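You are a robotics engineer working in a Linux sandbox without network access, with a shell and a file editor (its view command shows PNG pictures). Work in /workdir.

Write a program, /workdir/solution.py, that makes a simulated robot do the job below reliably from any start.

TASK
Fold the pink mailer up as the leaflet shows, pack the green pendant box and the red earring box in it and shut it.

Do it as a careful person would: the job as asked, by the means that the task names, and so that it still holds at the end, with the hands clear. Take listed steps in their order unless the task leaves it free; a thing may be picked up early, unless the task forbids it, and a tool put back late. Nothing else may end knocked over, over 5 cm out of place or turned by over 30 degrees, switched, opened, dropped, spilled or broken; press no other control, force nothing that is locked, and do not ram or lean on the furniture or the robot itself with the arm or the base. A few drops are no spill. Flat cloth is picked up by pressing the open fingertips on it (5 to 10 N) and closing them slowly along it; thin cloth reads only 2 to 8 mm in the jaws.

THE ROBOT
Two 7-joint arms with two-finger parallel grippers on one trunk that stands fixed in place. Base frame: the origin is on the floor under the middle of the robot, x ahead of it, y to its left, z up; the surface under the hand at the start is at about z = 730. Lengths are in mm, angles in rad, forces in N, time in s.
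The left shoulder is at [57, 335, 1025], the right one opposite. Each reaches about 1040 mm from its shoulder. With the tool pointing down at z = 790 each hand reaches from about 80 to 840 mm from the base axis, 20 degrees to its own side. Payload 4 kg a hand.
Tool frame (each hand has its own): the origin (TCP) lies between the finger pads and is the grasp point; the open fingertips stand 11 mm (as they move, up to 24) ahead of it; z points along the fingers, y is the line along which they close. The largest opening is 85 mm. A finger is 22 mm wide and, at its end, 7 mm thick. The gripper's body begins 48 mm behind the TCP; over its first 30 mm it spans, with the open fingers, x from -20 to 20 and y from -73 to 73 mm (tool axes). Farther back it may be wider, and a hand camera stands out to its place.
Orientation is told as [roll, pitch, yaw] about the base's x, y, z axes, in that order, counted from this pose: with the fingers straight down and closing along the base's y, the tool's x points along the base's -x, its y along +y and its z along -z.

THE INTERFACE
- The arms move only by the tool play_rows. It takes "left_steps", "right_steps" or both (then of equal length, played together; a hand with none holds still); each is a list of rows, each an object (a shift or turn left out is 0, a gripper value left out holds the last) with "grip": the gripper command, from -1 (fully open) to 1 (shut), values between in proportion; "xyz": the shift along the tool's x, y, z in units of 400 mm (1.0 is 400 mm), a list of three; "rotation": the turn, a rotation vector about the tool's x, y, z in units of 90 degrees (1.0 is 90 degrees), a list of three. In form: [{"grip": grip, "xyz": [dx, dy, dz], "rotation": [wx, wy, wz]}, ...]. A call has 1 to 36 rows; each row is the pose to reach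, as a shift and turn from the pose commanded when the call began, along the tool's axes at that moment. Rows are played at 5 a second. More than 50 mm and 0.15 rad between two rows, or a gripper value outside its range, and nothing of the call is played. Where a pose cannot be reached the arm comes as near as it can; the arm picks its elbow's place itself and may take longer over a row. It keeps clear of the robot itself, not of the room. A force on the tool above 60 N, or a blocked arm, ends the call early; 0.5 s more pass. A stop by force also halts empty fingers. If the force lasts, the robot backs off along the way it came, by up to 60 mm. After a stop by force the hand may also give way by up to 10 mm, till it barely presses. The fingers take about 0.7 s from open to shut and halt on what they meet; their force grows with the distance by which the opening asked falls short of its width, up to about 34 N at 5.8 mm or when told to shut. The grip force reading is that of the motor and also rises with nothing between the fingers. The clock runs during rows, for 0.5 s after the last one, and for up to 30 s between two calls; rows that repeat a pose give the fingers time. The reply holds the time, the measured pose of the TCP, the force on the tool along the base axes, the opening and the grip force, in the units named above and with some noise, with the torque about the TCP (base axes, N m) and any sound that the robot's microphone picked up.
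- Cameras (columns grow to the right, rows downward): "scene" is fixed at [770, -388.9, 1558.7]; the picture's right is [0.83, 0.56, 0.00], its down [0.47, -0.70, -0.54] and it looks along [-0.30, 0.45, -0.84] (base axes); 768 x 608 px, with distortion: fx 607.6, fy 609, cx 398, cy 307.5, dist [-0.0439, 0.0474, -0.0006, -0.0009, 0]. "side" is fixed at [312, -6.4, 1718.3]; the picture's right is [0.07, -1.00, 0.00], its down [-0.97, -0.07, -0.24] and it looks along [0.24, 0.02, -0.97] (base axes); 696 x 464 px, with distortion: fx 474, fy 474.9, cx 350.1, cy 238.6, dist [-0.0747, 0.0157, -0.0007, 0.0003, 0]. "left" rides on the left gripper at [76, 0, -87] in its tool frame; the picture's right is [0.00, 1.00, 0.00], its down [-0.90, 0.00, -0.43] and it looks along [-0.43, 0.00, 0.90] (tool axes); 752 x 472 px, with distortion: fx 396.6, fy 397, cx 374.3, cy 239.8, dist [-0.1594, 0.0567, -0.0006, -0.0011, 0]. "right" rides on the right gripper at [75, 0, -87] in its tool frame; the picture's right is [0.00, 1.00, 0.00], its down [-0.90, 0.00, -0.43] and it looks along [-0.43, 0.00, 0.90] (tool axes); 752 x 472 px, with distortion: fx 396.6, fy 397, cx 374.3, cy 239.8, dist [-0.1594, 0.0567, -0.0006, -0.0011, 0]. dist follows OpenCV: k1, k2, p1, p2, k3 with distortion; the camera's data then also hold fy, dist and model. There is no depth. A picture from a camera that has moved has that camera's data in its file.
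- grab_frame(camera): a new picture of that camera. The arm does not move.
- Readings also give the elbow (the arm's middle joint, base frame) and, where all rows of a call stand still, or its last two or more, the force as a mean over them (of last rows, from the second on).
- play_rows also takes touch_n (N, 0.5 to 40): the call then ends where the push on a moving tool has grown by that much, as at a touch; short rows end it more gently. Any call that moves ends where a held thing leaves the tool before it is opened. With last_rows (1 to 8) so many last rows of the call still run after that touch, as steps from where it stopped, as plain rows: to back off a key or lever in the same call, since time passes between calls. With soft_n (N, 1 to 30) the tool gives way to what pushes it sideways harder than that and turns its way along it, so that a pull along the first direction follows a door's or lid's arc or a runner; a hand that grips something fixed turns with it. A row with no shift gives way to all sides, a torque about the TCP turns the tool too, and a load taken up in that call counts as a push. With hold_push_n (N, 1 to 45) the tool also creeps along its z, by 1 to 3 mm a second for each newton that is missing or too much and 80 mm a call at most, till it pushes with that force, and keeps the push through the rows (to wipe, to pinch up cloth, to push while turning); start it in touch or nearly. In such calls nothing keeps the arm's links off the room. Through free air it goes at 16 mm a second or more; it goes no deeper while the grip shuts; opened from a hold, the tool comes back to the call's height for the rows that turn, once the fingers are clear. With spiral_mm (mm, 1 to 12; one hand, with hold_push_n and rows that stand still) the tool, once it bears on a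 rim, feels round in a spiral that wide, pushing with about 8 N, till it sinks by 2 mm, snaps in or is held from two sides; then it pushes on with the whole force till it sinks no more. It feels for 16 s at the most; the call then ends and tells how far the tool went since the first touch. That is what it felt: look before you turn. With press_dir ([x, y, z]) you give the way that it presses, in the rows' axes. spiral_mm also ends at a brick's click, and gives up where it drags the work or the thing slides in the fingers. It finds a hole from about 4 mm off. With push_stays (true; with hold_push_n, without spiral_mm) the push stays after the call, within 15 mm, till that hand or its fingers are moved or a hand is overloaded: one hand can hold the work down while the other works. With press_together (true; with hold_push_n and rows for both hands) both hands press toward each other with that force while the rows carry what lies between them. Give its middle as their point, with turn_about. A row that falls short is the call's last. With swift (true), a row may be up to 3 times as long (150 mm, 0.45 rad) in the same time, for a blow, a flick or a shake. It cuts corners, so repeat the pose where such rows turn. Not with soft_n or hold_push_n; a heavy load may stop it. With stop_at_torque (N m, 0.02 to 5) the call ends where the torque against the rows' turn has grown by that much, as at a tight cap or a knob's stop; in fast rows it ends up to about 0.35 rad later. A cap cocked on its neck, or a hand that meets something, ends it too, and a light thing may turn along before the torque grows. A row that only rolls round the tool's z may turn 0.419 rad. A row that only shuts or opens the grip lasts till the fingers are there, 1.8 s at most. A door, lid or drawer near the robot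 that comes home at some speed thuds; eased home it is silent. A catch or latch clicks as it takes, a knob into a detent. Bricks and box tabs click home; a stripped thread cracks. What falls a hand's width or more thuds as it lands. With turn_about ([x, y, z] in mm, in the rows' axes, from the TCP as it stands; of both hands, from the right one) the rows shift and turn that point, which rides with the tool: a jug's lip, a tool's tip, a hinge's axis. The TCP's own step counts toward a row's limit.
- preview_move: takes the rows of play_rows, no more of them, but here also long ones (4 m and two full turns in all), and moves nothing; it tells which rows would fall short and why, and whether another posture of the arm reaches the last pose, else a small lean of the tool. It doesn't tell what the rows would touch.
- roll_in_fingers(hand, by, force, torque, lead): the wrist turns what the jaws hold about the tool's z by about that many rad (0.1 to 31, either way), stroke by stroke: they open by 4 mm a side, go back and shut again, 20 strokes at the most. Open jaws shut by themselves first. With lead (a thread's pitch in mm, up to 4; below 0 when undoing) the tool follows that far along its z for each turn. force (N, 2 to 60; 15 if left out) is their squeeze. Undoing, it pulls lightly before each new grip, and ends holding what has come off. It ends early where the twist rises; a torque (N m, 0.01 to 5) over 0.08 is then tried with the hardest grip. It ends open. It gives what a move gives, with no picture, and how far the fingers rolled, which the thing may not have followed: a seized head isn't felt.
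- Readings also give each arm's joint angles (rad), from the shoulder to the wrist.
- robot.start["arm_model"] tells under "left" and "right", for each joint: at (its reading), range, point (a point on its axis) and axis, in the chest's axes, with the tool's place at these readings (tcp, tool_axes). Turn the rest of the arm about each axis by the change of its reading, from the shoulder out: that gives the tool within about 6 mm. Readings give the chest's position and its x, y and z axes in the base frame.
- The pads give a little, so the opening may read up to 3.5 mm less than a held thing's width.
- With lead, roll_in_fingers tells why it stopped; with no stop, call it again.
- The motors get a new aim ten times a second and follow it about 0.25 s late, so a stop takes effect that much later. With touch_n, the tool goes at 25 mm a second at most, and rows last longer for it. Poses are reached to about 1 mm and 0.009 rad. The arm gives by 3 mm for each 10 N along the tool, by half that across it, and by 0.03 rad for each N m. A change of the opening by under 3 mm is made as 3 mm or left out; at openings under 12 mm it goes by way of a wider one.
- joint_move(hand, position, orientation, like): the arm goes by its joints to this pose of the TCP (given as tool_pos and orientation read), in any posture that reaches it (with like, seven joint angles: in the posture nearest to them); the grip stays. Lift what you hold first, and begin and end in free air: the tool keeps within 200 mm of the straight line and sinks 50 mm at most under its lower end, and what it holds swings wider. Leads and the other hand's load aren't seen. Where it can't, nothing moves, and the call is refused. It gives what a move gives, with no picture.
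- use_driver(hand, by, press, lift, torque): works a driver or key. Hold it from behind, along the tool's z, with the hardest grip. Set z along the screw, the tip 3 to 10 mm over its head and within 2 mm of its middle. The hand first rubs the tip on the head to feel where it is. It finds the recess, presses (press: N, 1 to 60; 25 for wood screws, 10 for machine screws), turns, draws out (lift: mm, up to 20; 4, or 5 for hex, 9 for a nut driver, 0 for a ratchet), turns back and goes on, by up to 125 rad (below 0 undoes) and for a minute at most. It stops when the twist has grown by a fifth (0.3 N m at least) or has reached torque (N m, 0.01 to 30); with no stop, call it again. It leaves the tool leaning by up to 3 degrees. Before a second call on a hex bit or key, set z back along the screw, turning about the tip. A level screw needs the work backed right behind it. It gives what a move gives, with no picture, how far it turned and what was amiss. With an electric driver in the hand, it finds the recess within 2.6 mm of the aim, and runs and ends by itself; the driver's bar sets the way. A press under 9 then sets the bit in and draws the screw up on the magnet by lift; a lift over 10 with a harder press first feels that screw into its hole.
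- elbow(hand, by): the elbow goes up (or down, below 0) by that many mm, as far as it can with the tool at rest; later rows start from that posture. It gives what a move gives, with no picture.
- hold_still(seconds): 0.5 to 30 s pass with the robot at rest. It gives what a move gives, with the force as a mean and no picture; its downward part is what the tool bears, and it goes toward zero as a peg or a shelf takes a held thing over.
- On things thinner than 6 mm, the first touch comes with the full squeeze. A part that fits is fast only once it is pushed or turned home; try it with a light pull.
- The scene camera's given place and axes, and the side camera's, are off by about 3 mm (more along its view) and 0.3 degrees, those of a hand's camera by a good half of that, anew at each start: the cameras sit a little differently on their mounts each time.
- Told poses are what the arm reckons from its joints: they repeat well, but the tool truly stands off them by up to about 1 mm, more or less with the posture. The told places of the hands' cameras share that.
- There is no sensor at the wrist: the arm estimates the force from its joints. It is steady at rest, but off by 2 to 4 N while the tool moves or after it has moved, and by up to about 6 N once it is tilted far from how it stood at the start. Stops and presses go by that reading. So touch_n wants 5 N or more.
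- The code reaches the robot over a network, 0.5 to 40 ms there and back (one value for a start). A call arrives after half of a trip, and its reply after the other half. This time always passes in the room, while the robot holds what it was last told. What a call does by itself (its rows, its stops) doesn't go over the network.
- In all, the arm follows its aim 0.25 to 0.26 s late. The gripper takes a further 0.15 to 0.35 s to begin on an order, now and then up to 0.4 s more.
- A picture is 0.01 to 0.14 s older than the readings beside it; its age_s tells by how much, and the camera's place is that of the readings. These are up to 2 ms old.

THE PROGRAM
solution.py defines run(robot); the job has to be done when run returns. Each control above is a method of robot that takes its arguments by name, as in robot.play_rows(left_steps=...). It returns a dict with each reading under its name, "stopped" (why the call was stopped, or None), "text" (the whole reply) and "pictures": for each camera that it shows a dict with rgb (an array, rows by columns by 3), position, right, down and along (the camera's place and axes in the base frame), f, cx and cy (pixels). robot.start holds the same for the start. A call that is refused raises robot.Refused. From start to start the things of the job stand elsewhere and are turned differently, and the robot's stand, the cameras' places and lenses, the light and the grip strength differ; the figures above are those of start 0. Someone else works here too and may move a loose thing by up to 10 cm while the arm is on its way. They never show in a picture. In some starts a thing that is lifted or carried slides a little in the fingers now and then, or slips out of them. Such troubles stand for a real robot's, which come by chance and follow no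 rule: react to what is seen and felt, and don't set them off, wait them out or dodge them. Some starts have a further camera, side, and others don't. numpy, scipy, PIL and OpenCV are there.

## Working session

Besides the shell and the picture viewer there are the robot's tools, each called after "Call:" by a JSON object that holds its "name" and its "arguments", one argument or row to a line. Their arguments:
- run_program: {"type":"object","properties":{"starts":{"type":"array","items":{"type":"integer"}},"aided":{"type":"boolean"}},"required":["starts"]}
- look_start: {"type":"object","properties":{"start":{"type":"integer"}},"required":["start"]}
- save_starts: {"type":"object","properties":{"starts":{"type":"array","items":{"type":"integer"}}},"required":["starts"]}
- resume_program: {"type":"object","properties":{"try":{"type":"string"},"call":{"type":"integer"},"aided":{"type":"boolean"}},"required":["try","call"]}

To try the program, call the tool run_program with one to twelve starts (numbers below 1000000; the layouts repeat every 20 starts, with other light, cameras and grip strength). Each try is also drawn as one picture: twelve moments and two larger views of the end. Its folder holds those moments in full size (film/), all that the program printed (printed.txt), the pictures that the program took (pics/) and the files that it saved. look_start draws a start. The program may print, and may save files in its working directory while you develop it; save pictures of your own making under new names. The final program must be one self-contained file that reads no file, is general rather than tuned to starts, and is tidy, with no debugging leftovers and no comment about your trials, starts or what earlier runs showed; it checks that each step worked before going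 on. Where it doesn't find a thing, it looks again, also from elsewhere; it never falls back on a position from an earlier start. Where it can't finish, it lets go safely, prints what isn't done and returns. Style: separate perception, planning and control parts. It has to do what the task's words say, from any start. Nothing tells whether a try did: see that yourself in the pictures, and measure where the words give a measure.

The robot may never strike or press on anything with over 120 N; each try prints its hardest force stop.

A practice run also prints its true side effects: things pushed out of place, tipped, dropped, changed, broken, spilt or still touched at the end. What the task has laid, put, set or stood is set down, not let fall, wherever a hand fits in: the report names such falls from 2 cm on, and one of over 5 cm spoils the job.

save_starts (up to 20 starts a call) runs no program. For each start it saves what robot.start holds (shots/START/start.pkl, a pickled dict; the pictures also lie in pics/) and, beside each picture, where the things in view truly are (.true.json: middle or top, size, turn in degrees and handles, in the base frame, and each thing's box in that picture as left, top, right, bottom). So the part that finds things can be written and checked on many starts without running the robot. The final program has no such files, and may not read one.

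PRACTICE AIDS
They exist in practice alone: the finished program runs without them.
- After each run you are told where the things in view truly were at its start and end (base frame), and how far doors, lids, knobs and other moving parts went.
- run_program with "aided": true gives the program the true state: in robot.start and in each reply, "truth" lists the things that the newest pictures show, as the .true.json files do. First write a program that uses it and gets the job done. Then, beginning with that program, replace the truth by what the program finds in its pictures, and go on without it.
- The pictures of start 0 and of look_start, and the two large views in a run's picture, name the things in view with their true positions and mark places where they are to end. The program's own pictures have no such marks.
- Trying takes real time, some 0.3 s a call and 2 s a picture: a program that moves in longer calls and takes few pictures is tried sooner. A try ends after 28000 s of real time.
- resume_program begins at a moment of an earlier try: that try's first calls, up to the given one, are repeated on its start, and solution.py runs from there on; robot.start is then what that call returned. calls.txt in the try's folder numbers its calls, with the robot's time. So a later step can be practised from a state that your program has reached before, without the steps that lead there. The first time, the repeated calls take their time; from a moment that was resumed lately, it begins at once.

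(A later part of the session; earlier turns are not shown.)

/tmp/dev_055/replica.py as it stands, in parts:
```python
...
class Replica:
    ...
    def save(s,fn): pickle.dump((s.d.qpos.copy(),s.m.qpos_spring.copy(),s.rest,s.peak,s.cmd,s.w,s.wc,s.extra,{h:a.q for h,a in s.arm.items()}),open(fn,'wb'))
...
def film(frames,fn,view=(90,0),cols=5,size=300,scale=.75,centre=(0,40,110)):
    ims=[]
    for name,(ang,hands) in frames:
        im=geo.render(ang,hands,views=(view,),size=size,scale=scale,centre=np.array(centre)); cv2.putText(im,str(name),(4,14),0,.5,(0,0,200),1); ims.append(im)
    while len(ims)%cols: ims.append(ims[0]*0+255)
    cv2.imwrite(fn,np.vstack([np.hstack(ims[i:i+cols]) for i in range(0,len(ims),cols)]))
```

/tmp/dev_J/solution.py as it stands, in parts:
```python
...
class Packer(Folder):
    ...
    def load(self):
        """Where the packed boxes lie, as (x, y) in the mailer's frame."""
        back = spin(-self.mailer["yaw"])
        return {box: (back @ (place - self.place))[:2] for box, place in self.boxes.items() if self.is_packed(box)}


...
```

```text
truly, at the start (base frame, mm): pink mailer middle [467.0, 170.0, 731.0], turned -85.0 degrees; green pendant box middle [726.0, -92.0, 740.0], turned -112.0 degrees; pink mailer inside top [471.0, 170.0, 733.0], turned -85.0 degrees; red earring box middle [585.0, -79.0, 741.0], turned -104.0 degrees; pink mailer left outer wall middle [456.0, 285.0, 731.0], turned to -0.0 degrees (shut 90.0, open 0.0); pink mailer left wall top middle [453.0, 321.0, 731.0], turned to 0.0 degrees (shut 90.0, open 0.0); pink mailer left back ear middle [542.0, 281.0, 731.0], turned to 0.0 degrees (shut 90.0, open 0.0); pink mailer left inner wall middle [450.0, 356.0, 731.0], turned to 0.0 degrees (shut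 90.0, open 0.0); pink mailer left front ear middle [373.0, 265.0, 731.0], turned to -0.0 degrees (shut 90.0, open 0.0); pink mailer back wall middle [553.0, 178.0, 731.0], turned to -0.0 degrees (shut 90.0, open 0.0); pink mailer front wall middle [381.0, 162.0, 731.0], turned to 0.0 degrees (shut 90.0, open 0.0); folded teal t-shirt middle [565.0, -252.0, 760.0], turned -89.0 degrees; pink mailer left lid wing middle [629.0, 281.0, 731.0], turned to 0.0 degrees (shut 90.0, open 0.0); pink mailer lid middle [638.0, 186.0, 731.0], turned to -0.0 degrees (shut 90.0, open 0.0); folded teal t-shirt middle [573.0, -248.0, 740.0], turned -91.0 degrees; pink mailer right inner wall middle [484.0, -17.0, 731.0], turned to 0.0 degrees (shut 90.0, open 0.0)
truly, at the end (base frame, mm): pink mailer middle [428.0, 111.0, 731.0], turned -90.0 degrees; green pendant box middle [431.0, 148.0, 743.0], turned -90.0 degrees; pink mailer inside top [432.0, 111.0, 733.0], turned -90.0 degrees; red earring box middle [433.0, 76.0, 744.0], turned 0.0 degrees; pink mailer right wall top middle [428.0, 30.0, 796.0], turned to 93.0 degrees (shut 90.0, open 0.0); pink mailer right outer wall middle [428.0, 27.0, 764.0], turned to 89.6 degrees (shut 90.0, open 0.0); pink mailer left wall top middle [428.0, 191.0, 796.0], turned to 92.6 degrees (shut 90.0, open 0.0); pink mailer right inner wall middle [428.0, 34.0, 764.0], turned to 86.3 degrees (shut 90.0, open 0.0); pink mailer right lid wing middle [430.0, 40.0, 770.0], turned to 92.5 degrees (shut 90.0, open 0.0); pink mailer right front ear middle [398.0, 30.0, 763.0], turned to 89.5 degrees (shut 90.0, open 0.0); pink mailer right back ear middle [458.0, 31.0, 762.0], turned to 89.5 degrees (shut 90.0, open 0.0); pink mailer left front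 ear middle [397.0, 191.0, 763.0], turned to 89.5 degrees (shut 90.0, open 0.0); pink mailer left outer wall middle [428.0, 194.0, 764.0], turned to 89.6 degrees (shut 90.0, open 0.0); pink mailer left inner wall middle [428.0, 187.0, 764.0], turned to 86.7 degrees (shut 90.0, open 0.0); pink mailer left lid wing middle [429.0, 182.0, 770.0], turned to 91.9 degrees (shut 90.0, open 0.0); pink mailer left back ear middle [457.0, 191.0, 762.0], turned to 89.5 degrees (shut 90.0, open 0.0)
truly, parts that move: pink mailer left outer wall turns from 90 (shut) to 0 (open) degrees: -0 at the start, -0.2 to 90.4 on the way, 89.6 at the end; pink mailer left wall top turns from 90 (shut) to 0 (open) degrees: 0 at the start, -5 to 97.7 on the way, 92.6 at the end; pink mailer left back ear turns from 90 (shut) to 0 (open) degrees: 0 at the start, -27.1 to 152.3 on the way, 89.5 at the end; pink mailer left inner wall turns from 90 (shut) to 0 (open) degrees: 0 at the start, 0 to 109.3 on the way, 86.7 at the end; pink mailer left front ear turns from 90 (shut) to 0 (open) degrees: -0 at the start, -41.2 to 157.3 on the way, 89.5 at the end; pink mailer back wall turns from 90 (shut) to 0 (open) degrees: -0 at the start, -0 to 147.8 on the way, 91.2 at the end; pink mailer front wall turns from 90 (shut) to 0 (open) degrees: 0 at the start, 0 to 152.1 on the way, 89.2 at the end; pink mailer left lid wing turns from 90 (shut) to 0 (open) degrees: 0 at the start, 0 to 158.1 on the way, 91.9 at the end
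The mailer is folded, packed and shut.

start 290: the program ran to its end; ended at 690 s after 349 calls; force stops 0; side effects: none; picture: runs/073_start290/film.png
truly, at the start (base frame, mm): pink mailer middle [558.0, 21.0, 731.0], turned -47.0 degrees; green pendant box middle [735.0, -231.0, 740.0], turned -74.0 degrees; pink mailer inside top [561.0, 23.0, 733.0], turned -47.0 degrees; red earring box middle [597.0, -199.0, 741.0], turned -96.0 degrees; pink mailer left inner wall middle [430.0, 157.0, 731.0], turned to 0.0 degrees (shut 90.0, open 0.0); folded teal t-shirt middle [565.0, -351.0, 760.0], turned -89.0 degrees; pink mailer left wall top middle [454.0, 131.0, 731.0], turned to 0.0 degrees (shut 90.0, open 0.0); pink mailer left outer wall middle [478.0, 105.0, 731.0], turned to -0.0 degrees (shut 90.0, open 0.0); folded teal t-shirt middle [573.0, -348.0, 740.0], turned -91.0 degrees; pink mailer left back ear middle [549.0, 155.0, 731.0], turned to 0.0 degrees (shut 90.0, open 0.0); pink mailer right front ear middle [567.0, -113.0, 731.0], turned to -0.0 degrees (shut 90.0, open 0.0); pink mailer left front ear middle [425.0, 38.0, 731.0], turned to -0.0 degrees (shut 90.0, open 0.0); pink mailer front wall middle [495.0, -38.0, 731.0], turned to 0.0 degrees (shut 90.0, open 0.0); pink mailer left lid wing middle [617.0, 208.0, 731.0], turned to 0.0 degrees (shut 90.0, open 0.0); pink mailer back wall middle [621.0, 80.0, 731.0], turned to -0.0 degrees (shut 90.0, open 0.0); pink mailer right wall top middle [662.0, -90.0, 731.0], turned to 0.0 degrees (shut 90.0, open 0.0)
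truly, at the end (base frame, mm): pink mailer middle [431.0, 35.0, 731.0], turned -90.0 degrees; green pendant box middle [432.0, 70.0, 743.0], turned -90.0 degrees; pink mailer inside top [435.0, 35.0, 733.0], turned -90.0 degrees; red earring box middle [433.0, 1.0, 744.0], turned 0.0 degrees; pink mailer right wall top middle [431.0, -45.0, 796.0], turned to 93.1 degrees (shut 90.0, open 0.0); pink mailer right outer wall middle [431.0, -48.0, 764.0], turned to 89.6 degrees (shut 90.0, open 0.0); pink mailer left wall top middle [430.0, 116.0, 796.0], turned to 92.4 degrees (shut 90.0, open 0.0); pink mailer right front ear middle [400.0, -45.0, 763.0], turned to 89.5 degrees (shut 90.0, open 0.0); pink mailer right inner wall middle [431.0, -41.0, 764.0], turned to 86.3 degrees (shut 90.0, open 0.0); pink mailer right lid wing middle [432.0, -35.0, 770.0], turned to 92.9 degrees (shut 90.0, open 0.0); pink mailer right back ear middle [460.0, -45.0, 762.0], turned to 89.5 degrees (shut 90.0, open 0.0); pink mailer left front ear middle [400.0, 115.0, 763.0], turned to 89.5 degrees (shut 90.0, open 0.0); pink mailer left outer wall middle [430.0, 119.0, 764.0], turned to 89.6 degrees (shut 90.0, open 0.0); pink mailer left inner wall middle [430.0, 112.0, 764.0], turned to 87.0 degrees (shut 90.0, open 0.0); pink mailer left lid wing middle [432.0, 106.0, 770.0], turned to 93.4 degrees (shut 90.0, open 0.0); pink mailer left back ear middle [460.0, 116.0, 762.0], turned to 89.5 degrees (shut 90.0, open 0.0)
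truly, parts that move: pink mailer left inner wall turns from 90 (shut) to 0 (open) degrees: 0 at the start, 0 to 109.7 on the way, 87 at the end; pink mailer left wall top turns from 90 (shut) to 0 (open) degrees: 0 at the start, -5 to 94.8 on the way, 92.4 at the end; pink mailer left outer wall turns from 90 (shut) to 0 (open) degrees: -0 at the start, -0.4 to 90.4 on the way, 89.6 at the end; pink mailer left back ear turns from 90 (shut) to 0 (open) degrees: 0 at the start, -27.1 to 152.1 on the way, 89.5 at the end; pink mailer right front ear turns from 90 (shut) to 0 (open) degrees: -0 at the start, -37 to 156.8 on the way, 89.5 at the end; pink mailer left front ear turns from 90 (shut) to 0 (open) degrees: -0 at the start, -37 to 158.7 on the way, 89.5 at the end; pink mailer front wall turns from 90 (shut) to 0 (open) degrees: 0 at the start, 0 to 151 on the way, 89.2 at the end; pink mailer left lid wing turns from 90 (shut) to 0 (open) degrees: 0 at the start, 0 to 160.5 on the way, 93.4 at the end
The mailer is folded, packed and shut.

start 291: the program ran to its end; ended at 751 s after 380 calls; force stops 0; side effects: none; picture: runs/073_start291/film.png
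truly, at the start (base frame, mm): pink mailer middle [323.0, 48.0, 731.0], turned -70.0 degrees; green pendant box middle [593.0, -145.0, 740.0], turned -99.0 degrees; pink mailer inside top [327.0, 49.0, 733.0], turned -70.0 degrees; red earring box middle [503.0, -140.0, 741.0], turned -106.0 degrees; folded teal t-shirt middle [415.0, -302.0, 760.0], turned -89.0 degrees; folded teal t-shirt middle [423.0, -298.0, 740.0], turned -91.0 degrees; pink mailer left lid wing middle [451.0, 197.0, 731.0], turned to 0.0 degrees (shut 90.0, open 0.0); pink mailer tuck flap middle [560.0, 135.0, 731.0], turned to -0.0 degrees (shut 90.0, open 0.0); pink mailer lid middle [484.0, 107.0, 731.0], turned to -0.0 degrees (shut 90.0, open 0.0); pink mailer right inner wall middle [388.0, -128.0, 731.0], turned to 0.0 degrees (shut 90.0, open 0.0); pink mailer left back ear middle [367.0, 175.0, 731.0], turned to 0.0 degrees (shut 90.0, open 0.0); pink flannel middle [559.0, -573.0, 749.0], its own corners [[552.0, -592.0, 731.0], [590.0, -663.0, 731.0], [614.0, -620.0, 749.0], [482.0, -513.0, 731.0]], 23% lying open; pink mailer back wall middle [404.0, 78.0, 731.0], turned to -0.0 degrees (shut 90.0, open 0.0); pink mailer right lid wing middle [517.0, 17.0, 731.0], turned to 0.0 degrees (shut 90.0, open 0.0); pink mailer right wall top middle [375.0, -95.0, 731.0], turned to 0.0 degrees (shut 90.0, open 0.0); mailer leaflet middle [765.0, 49.0, 863.0], turned -89.0 degrees
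truly, at the end (base frame, mm): pink mailer middle [402.0, 73.0, 731.0], turned -91.0 degrees; green pendant box middle [405.0, 109.0, 743.0], turned -90.0 degrees; pink mailer inside top [406.0, 73.0, 733.0], turned -91.0 degrees; red earring box middle [404.0, 38.0, 744.0], turned -93.0 degrees; pink mailer right wall top middle [401.0, -7.0, 796.0], turned to 93.0 degrees (shut 90.0, open 0.0); pink mailer left wall top middle [403.0, 153.0, 796.0], turned to 92.9 degrees (shut 90.0, open 0.0); pink mailer right outer wall middle [401.0, -10.0, 764.0], turned to 89.6 degrees (shut 90.0, open 0.0); pink mailer right inner wall middle [401.0, -3.0, 764.0], turned to 86.3 degrees (shut 90.0, open 0.0); pink mailer right lid wing middle [402.0, 2.0, 770.0], turned to 92.2 degrees (shut 90.0, open 0.0); pink mailer right front ear middle [370.0, -6.0, 763.0], turned to 89.5 degrees (shut 90.0, open 0.0); pink mailer right back ear middle [430.0, -7.0, 762.0], turned to 89.5 degrees (shut 90.0, open 0.0); pink mailer left front ear middle [373.0, 154.0, 763.0], turned to 89.5 degrees (shut 90.0, open 0.0); pink mailer left outer wall middle [403.0, 157.0, 764.0], turned to 89.6 degrees (shut 90.0, open 0.0); pink mailer left inner wall middle [403.0, 150.0, 764.0], turned to 86.5 degrees (shut 90.0, open 0.0); pink mailer left lid wing middle [405.0, 144.0, 770.0], turned to 92.5 degrees (shut 90.0, open 0.0); pink mailer left back ear middle [433.0, 153.0, 762.0], turned to 89.5 degrees (shut 90.0, open 0.0)
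truly, parts that move: pink mailer left lid wing turns from 90 (shut) to 0 (open) degrees: 0 at the start, 0 to 158.4 on the way, 92.5 at the end; pink mailer tuck flap turns from 90 (shut) to 0 (open) degrees: -0 at the start, -0 to 128.5 on the way, 88.3 at the end; pink mailer lid turns from 90 (shut) to 0 (open) degrees: -0 at the start, -5 to 91.4 on the way, 91.3 at the end; pink mailer right inner wall turns from 90 (shut) to 0 (open) degrees: 0 at the start, 0 to 108.7 on the way, 86.3 at the end; pink mailer left back ear turns from 90 (shut) to 0 (open) degrees: 0 at the start, -27.8 to 152.4 on the way, 89.5 at the end; pink mailer back wall turns from 90 (shut) to 0 (open) degrees: -0 at the start, -0 to 148.3 on the way, 91.2 at the end; pink mailer right lid wing turns from 90 (shut) to 0 (open) degrees: 0 at the start, -0.7 to 158.1 on the way, 92.2 at the end; pink mailer right wall top turns from 90 (shut) to 0 (open) degrees: 0 at the start, -5.2 to 100.2 on the way, 93 at the end
The mailer is folded, packed and shut.

start 303: the program ran to its end; ended at 746 s after 376 calls; force stops 0; side effects: none; picture: runs/073_start303/film.png
truly, at the start (base frame, mm): pink mailer middle [339.0, 102.0, 731.0], turned -75.0 degrees; green pendant box middle [572.0, -133.0, 740.0], turned -82.0 degrees; pink mailer inside top [342.0, 103.0, 733.0], turned -75.0 degrees; red earring box middle [485.0, -147.0, 741.0], turned -80.0 degrees; folded teal t-shirt middle [415.0, -301.0, 760.0], turned -89.0 degrees; folded teal t-shirt middle [423.0, -298.0, 740.0], turned -91.0 degrees; pink mailer right inner wall middle [387.0, -79.0, 731.0], turned to 0.0 degrees (shut 90.0, open 0.0); pink mailer left lid wing middle [479.0, 239.0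, 731.0], turned to 0.0 degrees (shut 90.0, open 0.0); pink mailer lid middle [504.0, 146.0, 731.0], turned to -0.0 degrees (shut 90.0, open 0.0); pink mailer tuck flap middle [582.0, 167.0, 731.0], turned to -0.0 degrees (shut 90.0, open 0.0); pink mailer left back ear middle [394.0, 224.0, 731.0], turned to 0.0 degrees (shut 90.0, open 0.0); pink mailer back wall middle [422.0, 124.0, 731.0], turned to -0.0 degrees (shut 90.0, open 0.0); pink mailer right wall top middle [378.0, -45.0, 731.0], turned to 0.0 degrees (shut 90.0, open 0.0); pink mailer right lid wing middle [529.0, 54.0, 731.0], turned to 0.0 degrees (shut 90.0, open 0.0); pink mailer right outer wall middle [369.0, -10.0, 731.0], turned to -0.0 degrees (shut 90.0, open 0.0); pink mailer right back ear middle [448.0, 23.0, 731.0], turned to 0.0 degrees (shut 90.0, open 0.0)
truly, at the end (base frame, mm): pink mailer middle [399.0, 70.0, 731.0], turned -91.0 degrees; green pendant box middle [403.0, 108.0, 743.0], turned -91.0 degrees; pink mailer inside top [403.0, 70.0, 733.0], turned -91.0 degrees; red earring box middle [400.0, 34.0, 744.0], turned -92.0 degrees; pink mailer right wall top middle [397.0, -10.0, 796.0], turned to 93.1 degrees (shut 90.0, open 0.0); pink mailer right outer wall middle [397.0, -13.0, 764.0], turned to 89.6 degrees (shut 90.0, open 0.0); pink mailer left wall top middle [401.0, 150.0, 796.0], turned to 92.7 degrees (shut 90.0, open 0.0); pink mailer right inner wall middle [397.0, -6.0, 764.0], turned to 86.3 degrees (shut 90.0, open 0.0); pink mailer right lid wing middle [399.0, 0.0, 770.0], turned to 93.3 degrees (shut 90.0, open 0.0); pink mailer right back ear middle [427.0, -11.0, 762.0], turned to 89.5 degrees (shut 90.0, open 0.0); pink mailer right front ear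 middle [367.0, -9.0, 763.0], turned to 89.5 degrees (shut 90.0, open 0.0); pink mailer left front ear middle [370.0, 151.0, 763.0], turned to 89.5 degrees (shut 90.0, open 0.0); pink mailer left outer wall middle [401.0, 154.0, 764.0], turned to 89.6 degrees (shut 90.0, open 0.0); pink mailer left inner wall middle [401.0, 147.0, 764.0], turned to 86.6 degrees (shut 90.0, open 0.0); pink mailer left lid wing middle [402.0, 141.0, 770.0], turned to 92.4 degrees (shut 90.0, open 0.0); pink mailer left back ear middle [430.0, 150.0, 762.0], turned to 89.5 degrees (shut 90.0, open 0.0)
truly, parts that move: pink mailer right inner wall turns from 90 (shut) to 0 (open) degrees: 0 at the start, 0 to 108.7 on the way, 86.3 at the end; pink mailer left lid wing turns from 90 (shut) to 0 (open) degrees: 0 at the start, 0 to 158.4 on the way, 92.4 at the end; pink mailer lid turns from 90 (shut) to 0 (open) degrees: -0 at the start, -4.7 to 91.4 on the way, 91.3 at the end; pink mailer tuck flap turns from 90 (shut) to 0 (open) degrees: -0 at the start, -0 to 130.1 on the way, 88.3 at the end; pink mailer left back ear turns from 90 (shut) to 0 (open) degrees: 0 at the start, -27.4 to 155.7 on the way, 89.5 at the end; pink mailer back wall turns from 90 (shut) to 0 (open) degrees: -0 at the start, -0 to 147.9 on the way, 91.2 at the end; pink mailer right wall top turns from 90 (shut) to 0 (open) degrees: 0 at the start, -4.9 to 99.8 on the way, 93.1 at the end; pink mailer right lid wing turns from 90 (shut) to 0 (open) degrees: 0 at the start, -0.4 to 159.8 on the way, 93.3 at the end
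The mailer is folded, packed and shut.

start 305: the program ran to its end; ended at 726 s after 359 calls; force stops 0; side effects: none; picture: runs/073_start305/film.png
truly, at the start (base frame, mm): pink mailer middle [342.0, 219.0, 731.0], turned -117.0 degrees; green pendant box middle [581.0, -44.0, 740.0], turned -64.0 degrees; pink mailer inside top [346.0, 217.0, 733.0], turned -117.0 degrees; red earring box middle [498.0, -37.0, 741.0], turned -88.0 degrees; blue t-shirt middle [538.0, 602.0, 757.0], its own corners (two of the hem, then the upper outer ends) [[586.0, 657.0, 769.0], [588.0, 506.0, 736.0], [442.0, 587.0, 735.0], [569.0, 676.0, 761.0]], the middle of its top edge [583.0, 668.0, 736.0], 25% lying open; shirt tray middle [440.0, 594.0, 750.0], turned -90.0 degrees; pink mailer left inner wall middle [427.0, 386.0, 731.0], turned to 0.0 degrees (shut 90.0, open 0.0); purple t-shirt middle [346.0, 585.0, 754.0], its own corners (two of the hem, then the upper outer ends) [[302.0, 607.0, 735.0], [334.0, 603.0, 736.0], [284.0, 616.0, 737.0], [377.0, 531.0, 735.0]], the middle of its top edge [354.0, 654.0, 736.0], 28% lying open; pink mailer left wall top middle [411.0, 354.0, 731.0], turned to 0.0 degrees (shut 90.0, open 0.0); pink flannel middle [559.0, -473.0, 749.0], its own corners [[552.0, -492.0, 731.0], [590.0, -563.0, 731.0], [614.0, -520.0, 749.0], [482.0, -413.0, 731.0]], 23% lying open; pink mailer left outer wall middle [394.0, 322.0, 731.0], turned to -0.0 degrees (shut 90.0, open 0.0); pink mailer left back ear middle [465.0, 273.0, 731.0], turned to 0.0 degrees (shut 90.0, open 0.0); pink mailer left lid wing middle [538.0, 227.0, 731.0], turned to 0.0 degrees (shut 90.0, open 0.0); yellow duster middle [320.0, -488.0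, 742.0], its own corners [[421.0, -442.0, 739.0], [393.0, -509.0, 737.0], [236.0, -557.0, 731.0], [222.0, -421.0, 731.0]], 40% lying open; pink mailer left front ear middle [313.0, 350.0, 731.0], turned to -0.0 degrees (shut 90.0, open 0.0); twelve millimetre punch middle [504.0, 833.0, 765.0], turned -90.0 degrees
truly, at the end (base frame, mm): pink mailer middle [417.0, 171.0, 731.0], turned -89.0 degrees; green pendant box middle [419.0, 207.0, 743.0], turned -87.0 degrees; pink mailer inside top [421.0, 171.0, 733.0], turned -89.0 degrees; red earring box middle [421.0, 137.0, 744.0], turned -89.0 degrees; pink mailer right wall top middle [418.0, 90.0, 796.0], turned to 93.0 degrees (shut 90.0, open 0.0); pink mailer right outer wall middle [419.0, 87.0, 764.0], turned to 89.6 degrees (shut 90.0, open 0.0); pink mailer left wall top middle [416.0, 251.0, 796.0], turned to 92.6 degrees (shut 90.0, open 0.0); pink mailer right front ear middle [388.0, 90.0, 763.0], turned to 89.5 degrees (shut 90.0, open 0.0); pink mailer right inner wall middle [418.0, 94.0, 764.0], turned to 86.4 degrees (shut 90.0, open 0.0); pink mailer right lid wing middle [420.0, 100.0, 770.0], turned to 93.7 degrees (shut 90.0, open 0.0); pink mailer right back ear middle [448.0, 91.0, 762.0], turned to 89.5 degrees (shut 90.0, open 0.0); pink mailer left front ear middle [386.0, 250.0, 763.0], turned to 89.5 degrees (shut 90.0, open 0.0); pink mailer left outer wall middle [416.0, 254.0, 764.0], turned to 89.6 degrees (shut 90.0, open 0.0); pink mailer left inner wall middle [416.0, 247.0, 764.0], turned to 86.8 degrees (shut 90.0, open 0.0); pink mailer left lid wing middle [418.0, 241.0, 770.0], turned to 92.6 degrees (shut 90.0, open 0.0); pink mailer left back ear middle [446.0, 251.0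, 762.0], turned to 89.5 degrees (shut 90.0, open 0.0)
truly, parts that move: pink mailer left inner wall turns from 90 (shut) to 0 (open) degrees: 0 at the start, -0.1 to 109.7 on the way, 86.8 at the end; pink mailer left wall top turns from 90 (shut) to 0 (open) degrees: 0 at the start, -5.5 to 95.7 on the way, 92.6 at the end; pink mailer left outer wall turns from 90 (shut) to 0 (open) degrees: -0 at the start, -0 to 90.4 on the way, 89.6 at the end; pink mailer left back ear turns from 90 (shut) to 0 (open) degrees: 0 at the start, -26.6 to 151.8 on the way, 89.5 at the end; pink mailer left lid wing turns from 90 (shut) to 0 (open) degrees: 0 at the start, 0 to 158.6 on the way, 92.6 at the end; pink mailer left front ear turns from 90 (shut) to 0 (open) degrees: -0 at the start, -44.1 to 156.5 on the way, 89.5 at the end; pink mailer right back ear turns from 90 (shut) to 0 (open) degrees: 0 at the start, -26.6 to 160.3 on the way, 89.5 at the end; pink mailer right outer wall turns from 90 (shut) to 0 (open) degrees: -0 at the start, -0.5 to 90.4 on the way, 89.6 at the end
The mailer is folded, packed and shut.

start 316: the program ran to its end; ended at 675 s after 329 calls; force stops 0; side effects: none; picture: runs/073_start316/film.png
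truly, at the start (base frame, mm): pink mailer middle [543.0, 122.0, 731.0], turned -102.0 degrees; green pendant box middle [735.0, -193.0, 740.0], turned -95.0 degrees; pink mailer inside top [547.0, 122.0, 733.0], turned -102.0 degrees; red earring box middle [609.0, -150.0, 741.0], turned -97.0 degrees; folded teal t-shirt middle [565.0, -301.0, 760.0], turned -89.0 degrees; pink mailer left front ear middle [481.0, 241.0, 731.0], turned to -0.0 degrees (shut 90.0, open 0.0); folded teal t-shirt middle [573.0, -298.0, 740.0], turned -91.0 degrees; pink mailer left outer wall middle [567.0, 236.0, 731.0], turned to -0.0 degrees (shut 90.0, open 0.0); pink mailer left wall top middle [574.0, 271.0, 731.0], turned to 0.0 degrees (shut 90.0, open 0.0); pink mailer left inner wall middle [581.0, 306.0, 731.0], turned to 0.0 degrees (shut 90.0, open 0.0); pink mailer front wall middle [459.0, 140.0, 731.0], turned to 0.0 degrees (shut 90.0, open 0.0); pink mailer right inner wall middle [505.0, -61.0, 731.0], turned to 0.0 degrees (shut 90.0, open 0.0); pink mailer right wall top middle [513.0, -26.0, 731.0], turned to 0.0 degrees (shut 90.0, open 0.0); pink mailer left back ear middle [648.0, 207.0, 731.0], turned to 0.0 degrees (shut 90.0, open 0.0); purple t-shirt middle [496.0, 485.0, 754.0], its own corners (two of the hem, then the upper outer ends) [[452.0, 507.0, 735.0], [484.0, 503.0, 736.0], [434.0, 516.0, 737.0], [527.0, 432.0, 735.0]], the middle of its top edge [503.0, 554.0, 736.0], 28% lying open; pink mailer right outer wall middle [520.0, 9.0, 731.0], turned to -0.0 degrees (shut 90.0, open 0.0)
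truly, at the end (base frame, mm): pink mailer middle [429.0, 68.0, 731.0], turned -90.0 degrees; green pendant box middle [430.0, 104.0, 743.0], turned -89.0 degrees; pink mailer inside top [433.0, 68.0, 733.0], turned -90.0 degrees; red earring box middle [430.0, 33.0, 744.0], turned 1.0 degrees; pink mailer right wall top middle [429.0, -12.0, 796.0], turned to 93.1 degrees (shut 90.0, open 0.0); pink mailer right outer wall middle [429.0, -15.0, 764.0], turned to 89.6 degrees (shut 90.0, open 0.0); pink mailer left wall top middle [428.0, 148.0, 796.0], turned to 92.3 degrees (shut 90.0, open 0.0); pink mailer right front ear middle [399.0, -12.0, 763.0], turned to 89.5 degrees (shut 90.0, open 0.0); pink mailer right inner wall middle [429.0, -8.0, 764.0], turned to 86.3 degrees (shut 90.0, open 0.0); pink mailer right lid wing middle [430.0, -3.0, 770.0], turned to 93.2 degrees (shut 90.0, open 0.0); pink mailer right back ear middle [459.0, -12.0, 762.0], turned to 89.5 degrees (shut 90.0, open 0.0); pink mailer left front ear middle [398.0, 148.0, 763.0], turned to 89.5 degrees (shut 90.0, open 0.0); pink mailer left outer wall middle [428.0, 152.0, 764.0], turned to 89.6 degrees (shut 90.0, open 0.0); pink mailer left inner wall middle [428.0, 145.0, 764.0], turned to 87.0 degrees (shut 90.0, open 0.0); pink mailer left lid wing middle [430.0, 140.0, 770.0], turned to 91.3 degrees (shut 90.0, open 0.0); pink mailer left back ear middle [458.0, 148.0, 762.0], turned to 89.5 degrees (shut 90.0, open 0.0)
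truly, parts that move: pink mailer left front ear turns from 90 (shut) to 0 (open) degrees: -0 at the start, -39 to 157.1 on the way, 89.5 at the end; pink mailer left outer wall turns from 90 (shut) to 0 (open) degrees: -0 at the start, -0.3 to 90.4 on the way, 89.6 at the end; pink mailer left wall top turns from 90 (shut) to 0 (open) degrees: 0 at the start, -5.5 to 94.1 on the way, 92.3 at the end; pink mailer left inner wall turns from 90 (shut) to 0 (open) degrees: 0 at the start, 0 to 109.4 on the way, 87 at the end; pink mailer front wall turns from 90 (shut) to 0 (open) degrees: 0 at the start, 0 to 151.5 on the way, 89.2 at the end; pink mailer right inner wall turns from 90 (shut) to 0 (open) degrees: 0 at the start, 0 to 109.9 on the way, 86.3 at the end; pink mailer right wall top turns from 90 (shut) to 0 (open) degrees: 0 at the start, -5.6 to 100.9 on the way, 93.1 at the end; pink mailer left back ear turns from 90 (shut) to 0 (open) degrees: 0 at the start, -26.4 to 153 on the way, 89.5 at the end
The mailer is folded, packed and shut.

start 323: the program ran to its end; ended at 789 s after 409 calls; force stops 0; side effects: none; picture: runs/073_start323/film.png
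truly, at the start (base frame, mm): pink mailer middle [339.0, 102.0, 731.0], turned -75.0 degrees; green pendant box middle [572.0, -133.0, 740.0], turned -82.0 degrees; pink mailer inside top [342.0, 103.0, 733.0], turned -75.0 degrees; red earring box middle [485.0, -147.0, 741.0], turned -80.0 degrees; folded teal t-shirt middle [415.0, -301.0, 760.0], turned -89.0 degrees; pink mailer back wall middle [422.0, 124.0, 731.0], turned to -0.0 degrees (shut 90.0, open 0.0); folded teal t-shirt middle [423.0, -298.0, 740.0], turned -91.0 degrees; pink mailer lid middle [504.0, 146.0, 731.0], turned to -0.0 degrees (shut 90.0, open 0.0); pink mailer left back ear middle [394.0, 224.0, 731.0], turned to 0.0 degrees (shut 90.0, open 0.0); pink mailer left lid wing middle [479.0, 239.0, 731.0], turned to 0.0 degrees (shut 90.0, open 0.0); pink mailer right back ear middle [448.0, 23.0, 731.0], turned to 0.0 degrees (shut 90.0, open 0.0); pink mailer right lid wing middle [529.0, 54.0, 731.0], turned to 0.0 degrees (shut 90.0, open 0.0); pink mailer left outer wall middle [308.0, 214.0, 731.0], turned to -0.0 degrees (shut 90.0, open 0.0); pink mailer tuck flap middle [582.0, 167.0, 731.0], turned to -0.0 degrees (shut 90.0, open 0.0); pink mailer left wall top middle [299.0, 248.0, 731.0], turned to 0.0 degrees (shut 90.0, open 0.0); pink mailer right outer wall middle [369.0, -10.0, 731.0], turned to -0.0 degrees (shut 90.0, open 0.0)
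truly, at the end (base frame, mm): pink mailer middle [400.0, 72.0, 731.0], turned -90.0 degrees; green pendant box middle [402.0, 110.0, 743.0], turned -90.0 degrees; pink mailer inside top [404.0, 72.0, 733.0], turned -90.0 degrees; red earring box middle [402.0, 38.0, 744.0], turned -90.0 degrees; pink mailer right wall top middle [400.0, -8.0, 796.0], turned to 93.1 degrees (shut 90.0, open 0.0); pink mailer right outer wall middle [400.0, -11.0, 764.0], turned to 89.6 degrees (shut 90.0, open 0.0); pink mailer left wall top middle [401.0, 152.0, 796.0], turned to 92.8 degrees (shut 90.0, open 0.0); pink mailer right inner wall middle [400.0, -4.0, 764.0], turned to 86.3 degrees (shut 90.0, open 0.0); pink mailer right lid wing middle [401.0, 2.0, 770.0], turned to 93.2 degrees (shut 90.0, open 0.0); pink mailer right front ear middle [369.0, -8.0, 763.0], turned to 89.5 degrees (shut 90.0, open 0.0); pink mailer right back ear middle [429.0, -8.0, 762.0], turned to 89.5 degrees (shut 90.0, open 0.0); pink mailer left front ear middle [370.0, 153.0, 763.0], turned to 89.5 degrees (shut 90.0, open 0.0); pink mailer left outer wall middle [401.0, 156.0, 764.0], turned to 89.6 degrees (shut 90.0, open 0.0); pink mailer left inner wall middle [401.0, 149.0, 764.0], turned to 86.6 degrees (shut 90.0, open 0.0); pink mailer left lid wing middle [402.0, 143.0, 770.0], turned to 92.4 degrees (shut 90.0, open 0.0); pink mailer left back ear middle [430.0, 152.0, 762.0], turned to 89.5 degrees (shut 90.0, open 0.0)
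truly, parts that move: pink mailer back wall turns from 90 (shut) to 0 (open) degrees: -0 at the start, -0 to 148.3 on the way, 91.2 at the end; pink mailer lid turns from 90 (shut) to 0 (open) degrees: -0 at the start, -4.9 to 91.4 on the way, 91.3 at the end; pink mailer left back ear turns from 90 (shut) to 0 (open) degrees: 0 at the start, -27.8 to 151.7 on the way, 89.5 at the end; pink mailer left lid wing turns from 90 (shut) to 0 (open) degrees: 0 at the start, 0 to 158.6 on the way, 92.4 at the end; pink mailer right back ear turns from 90 (shut) to 0 (open) degrees: 0 at the start, -27.8 to 160.9 on the way, 89.5 at the end; pink mailer right lid wing turns from 90 (shut) to 0 (open) degrees: 0 at the start, -0.2 to 160.3 on the way, 93.2 at the end; pink mailer left outer wall turns from 90 (shut) to 0 (open) degrees: -0 at the start, -0.1 to 90.4 on the way, 89.6 at the end; pink mailer tuck flap turns from 90 (shut) to 0 (open) degrees: -0 at the start, -0 to 130.1 on the way, 88.3 at the end
While packing the green pendant box: stopped in row 7 (right hand): the held thing left the tool.
The mailer is folded, packed and shut.
```

```bash
cd /workdir; python3 - <<'E'
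from PIL import Image, ImageDraw
import glob
ds=sorted(glob.glob('runs/073_start*'))
W,H=480,300
sheet=Image.new('RGB',(W*3,H*4))
for i,d in enumerate(ds):
    im=Image.open(d+'/film.png').crop((640,600,1280,1000)).resize((W,H))
    ImageDraw.Draw(im).text((4,4),d[-3:],fill=(255,255,0))
    sheet.paste(im,((i%3)*W,(i//3)*H))
sheet.save('/tmp/ends073.png')
E
cat runs/073_start*/printed.txt | sort | uniq -c; ls runs/073_start323/pics | grep png | tail -32 | tr '\n' ' '; awk '$2>520 && $2<680' runs/073_start323/calls.txt | tr '\n' ';'; md5sum solution.py /tmp/dev_J/solution.py runs/073_start323/solution.py
```

```text
     12 The mailer is folded, packed and shut.
      1 While packing the green pendant box: stopped in row 7 (right hand): the held thing left the tool.
336_left.png 337_right.png 341_right.png 344_right.png 354_left.png 355_right.png 360_right.png 363_right.png 368_left.png 369_right.png 375_left.png 376_right.png 380_right.png 383_right.png 389_left.png 390_right.png 396_left.png 397_right.png 399_left.png 400_right.png 415_left.png 416_right.png 418_left.png 419_right.png 424_left.png 425_right.png 434_left.png 435_right.png 437_left.png 438_right.png 458_left.png 459_right.png 261 520.9 s hold_still;262 523.7 s play_rows;263 527.8 s play_rows;264 529.9 s play_rows;265 531.6 s play_rows;266 534.9 s play_rows;267 540.4 s hold_still;268 542.4 s play_rows;269 546.2 s play_rows;270 547.3 s play_rows;271 552.5 s play_rows;272 552.6 s grab_frame;273 552.6 s grab_frame;274 557.9 s play_rows;275 557.9 s grab_frame;276 557.9 s grab_frame;277 561.3 s play_rows;278 561.3 s grab_frame;279 561.3 s grab_frame;280 562.8 s play_rows;281 568.3 s play_rows;282 569.9 s play_rows;283 572.2 s play_rows;284 574.1 s play_rows;285 575.4 s play_rows;286 576.4 s play_rows;287 578.3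 s play_rows;288 579.2 s play_rows;289 581.3 s play_rows;290 586.7 s play_rows;291 586.8 s grab_frame;292 586.8 s grab_frame;293 589.2 s play_rows;294 592.5 s play_rows;295 593.3 s play_rows;296 593.3 s grab_frame;297 594.5 s play_rows;298 598.7 s play_rows;299 598.7 s grab_frame;300 600.4 s play_rows;301 602.0 s play_rows;302 603.1 s play_rows;303 605.0 s play_rows;304 605.7 s play_rows;305 606.8 s play_rows;306 607.5 s play_rows;307 609.5 s play_rows;308 612.3 s play_rows;309 612.3 s grab_frame;310 612.3 s grab_frame;311 614.5 s play_rows;312 617.7 s play_rows;313 618.4 s play_rows;314 618.4 s grab_frame;315 619.7 s play_rows;316 623.1 s play_rows;317 623.1 s grab_frame;318 624.8 s play_rows;319 626.3 s play_rows;320 627.6 s play_rows;321 628.9 s play_rows;322 628.9 s grab_frame;323 629.0 s grab_frame;324 632.0 s play_rows;325 633.5 s play_rows;326 635.0 s play_rows;327 637.2 s play_rows;328 639.7 s play_rows;329 639.7 s grab_frame;330 639.8 s grab_frame;331 641.9 s play_rows;332 644.5 s play_rows;333 645.2 s play_rows;334 645.2 s grab_frame;335 646.5 s play_rows;336 649.9 s play_rows;337 649.9 s grab_frame;338 651.6 s play_rows;339 653.2 s play_rows;340 654.5 s play_rows;341 656.8 s play_rows;342 656.8 s grab_frame;343 656.8 s grab_frame;344 659.7 s play_rows;345 661.2 s play_rows;346 662.6 s play_rows;347 665.1 s play_rows;348 667.7 s play_rows;349 667.7 s grab_frame;350 667.7 s grab_frame;351 672.9 s play_rows;352 673.0 s grab_frame;353 673.0 s grab_frame;354 676.6 s play_rows;355 678.2 s play_rows;225eb58a135cae92e803f96e61a8bf13  solution.py
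225eb58a135cae92e803f96e61a8bf13  /tmp/dev_J/solution.py
225eb58a135cae92e803f96e61a8bf13  runs/073_start323/solution.py
```

View /tmp/ends073.png

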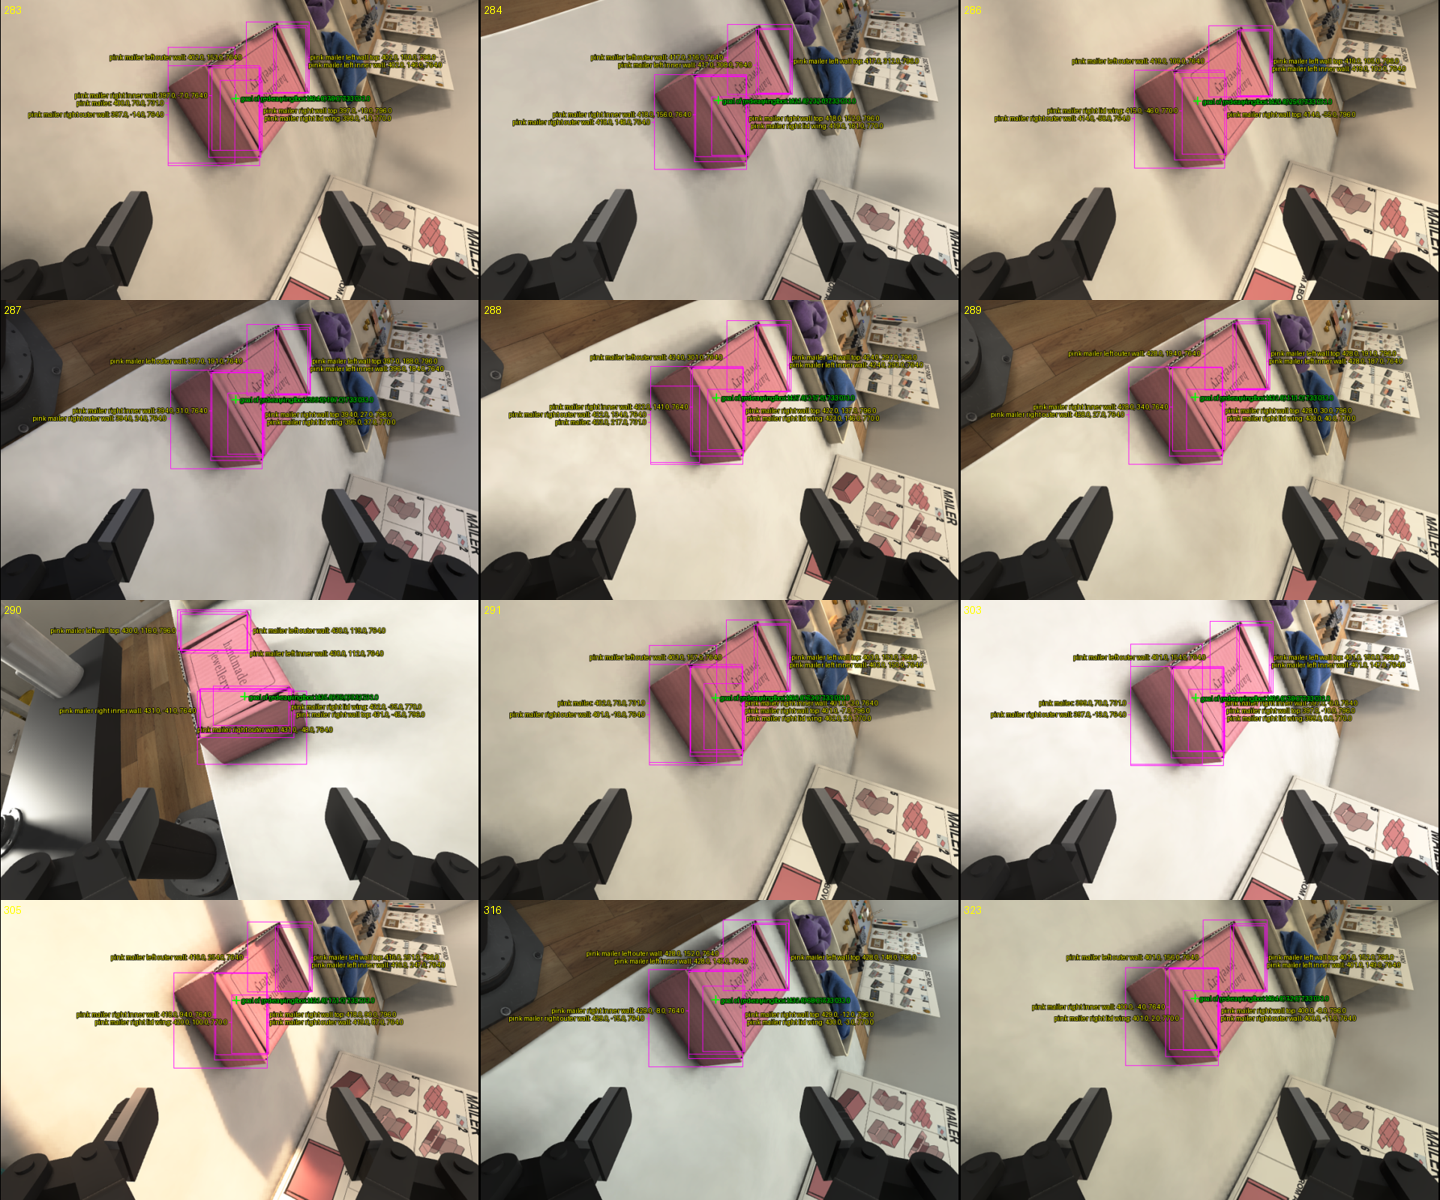

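```bash
cd /workdir; python3 - <<'E'
from PIL import Image, ImageDraw
import json
n=['341_right','344_right','355_right','360_right','399_left','400_right']
W,H=480,301
sheet=Image.new('RGB',(W*3,H*2))
for i,k in enumerate(n):
    im=Image.open(f'runs/073_start323/pics/{k}.png').convert('RGB').resize((W,H))
    ImageDraw.Draw(im).text((4,4),k,fill=(255,0,0))
    sheet.paste(im,((i%3)*W,(i//3)*H))
    print(k,json.load(open(f'runs/073_start323/pics/{k}.json')).get('position'))
sheet.save('/tmp/slip323.png')
E
grep -n "open(\|np.load\|imread\|imwrite\|truth\|pickle\|^import\|^from" solution.py; grep -n "^# " solution.py
```

```text
341_right [405.9, -141.3, 916.7]
344_right [487.5, -144.4, 861.0]
355_right [314.3, -61.5, 1126.3]
360_right [289.4, -162.6, 917.0]
399_left [481.7, 133.4, 1116.7]
400_right [467.5, -265.3, 931.4]
8:import re
9:from collections import defaultdict, namedtuple
10:from contextlib import suppress
11:from functools import partial
13:import cv2
14:import numpy as np
15:from scipy import ndimage
16:from scipy.spatial.transform import Rotation
77:# ---------------------------------------------------------------- perception: the shapes of the things
211:# ---------------------------------------------------------------- perception: pictures and fits
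461:# ---------------------------------------------------------------- planning: hand poses and reach
560:# ---------------------------------------------------------------- planning: where to work
611:# ---------------------------------------------------------------- planning: the hands' ways
612:# They are told in the mailer's frame and for the right hand; the left one takes their mirror images.
902:# ---------------------------------------------------------------- control
1095:# ---------------------------------------------------------------- the job
1102:# Folds as (least, usual, most).
```

View /tmp/slip323.png

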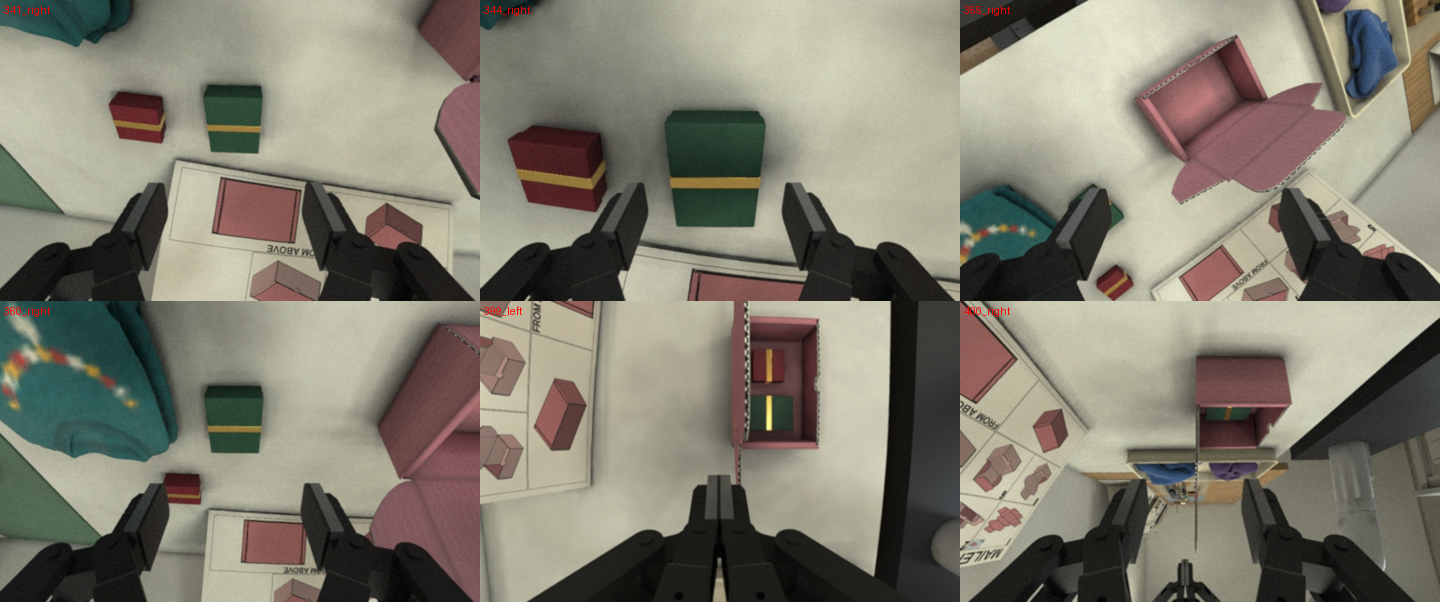

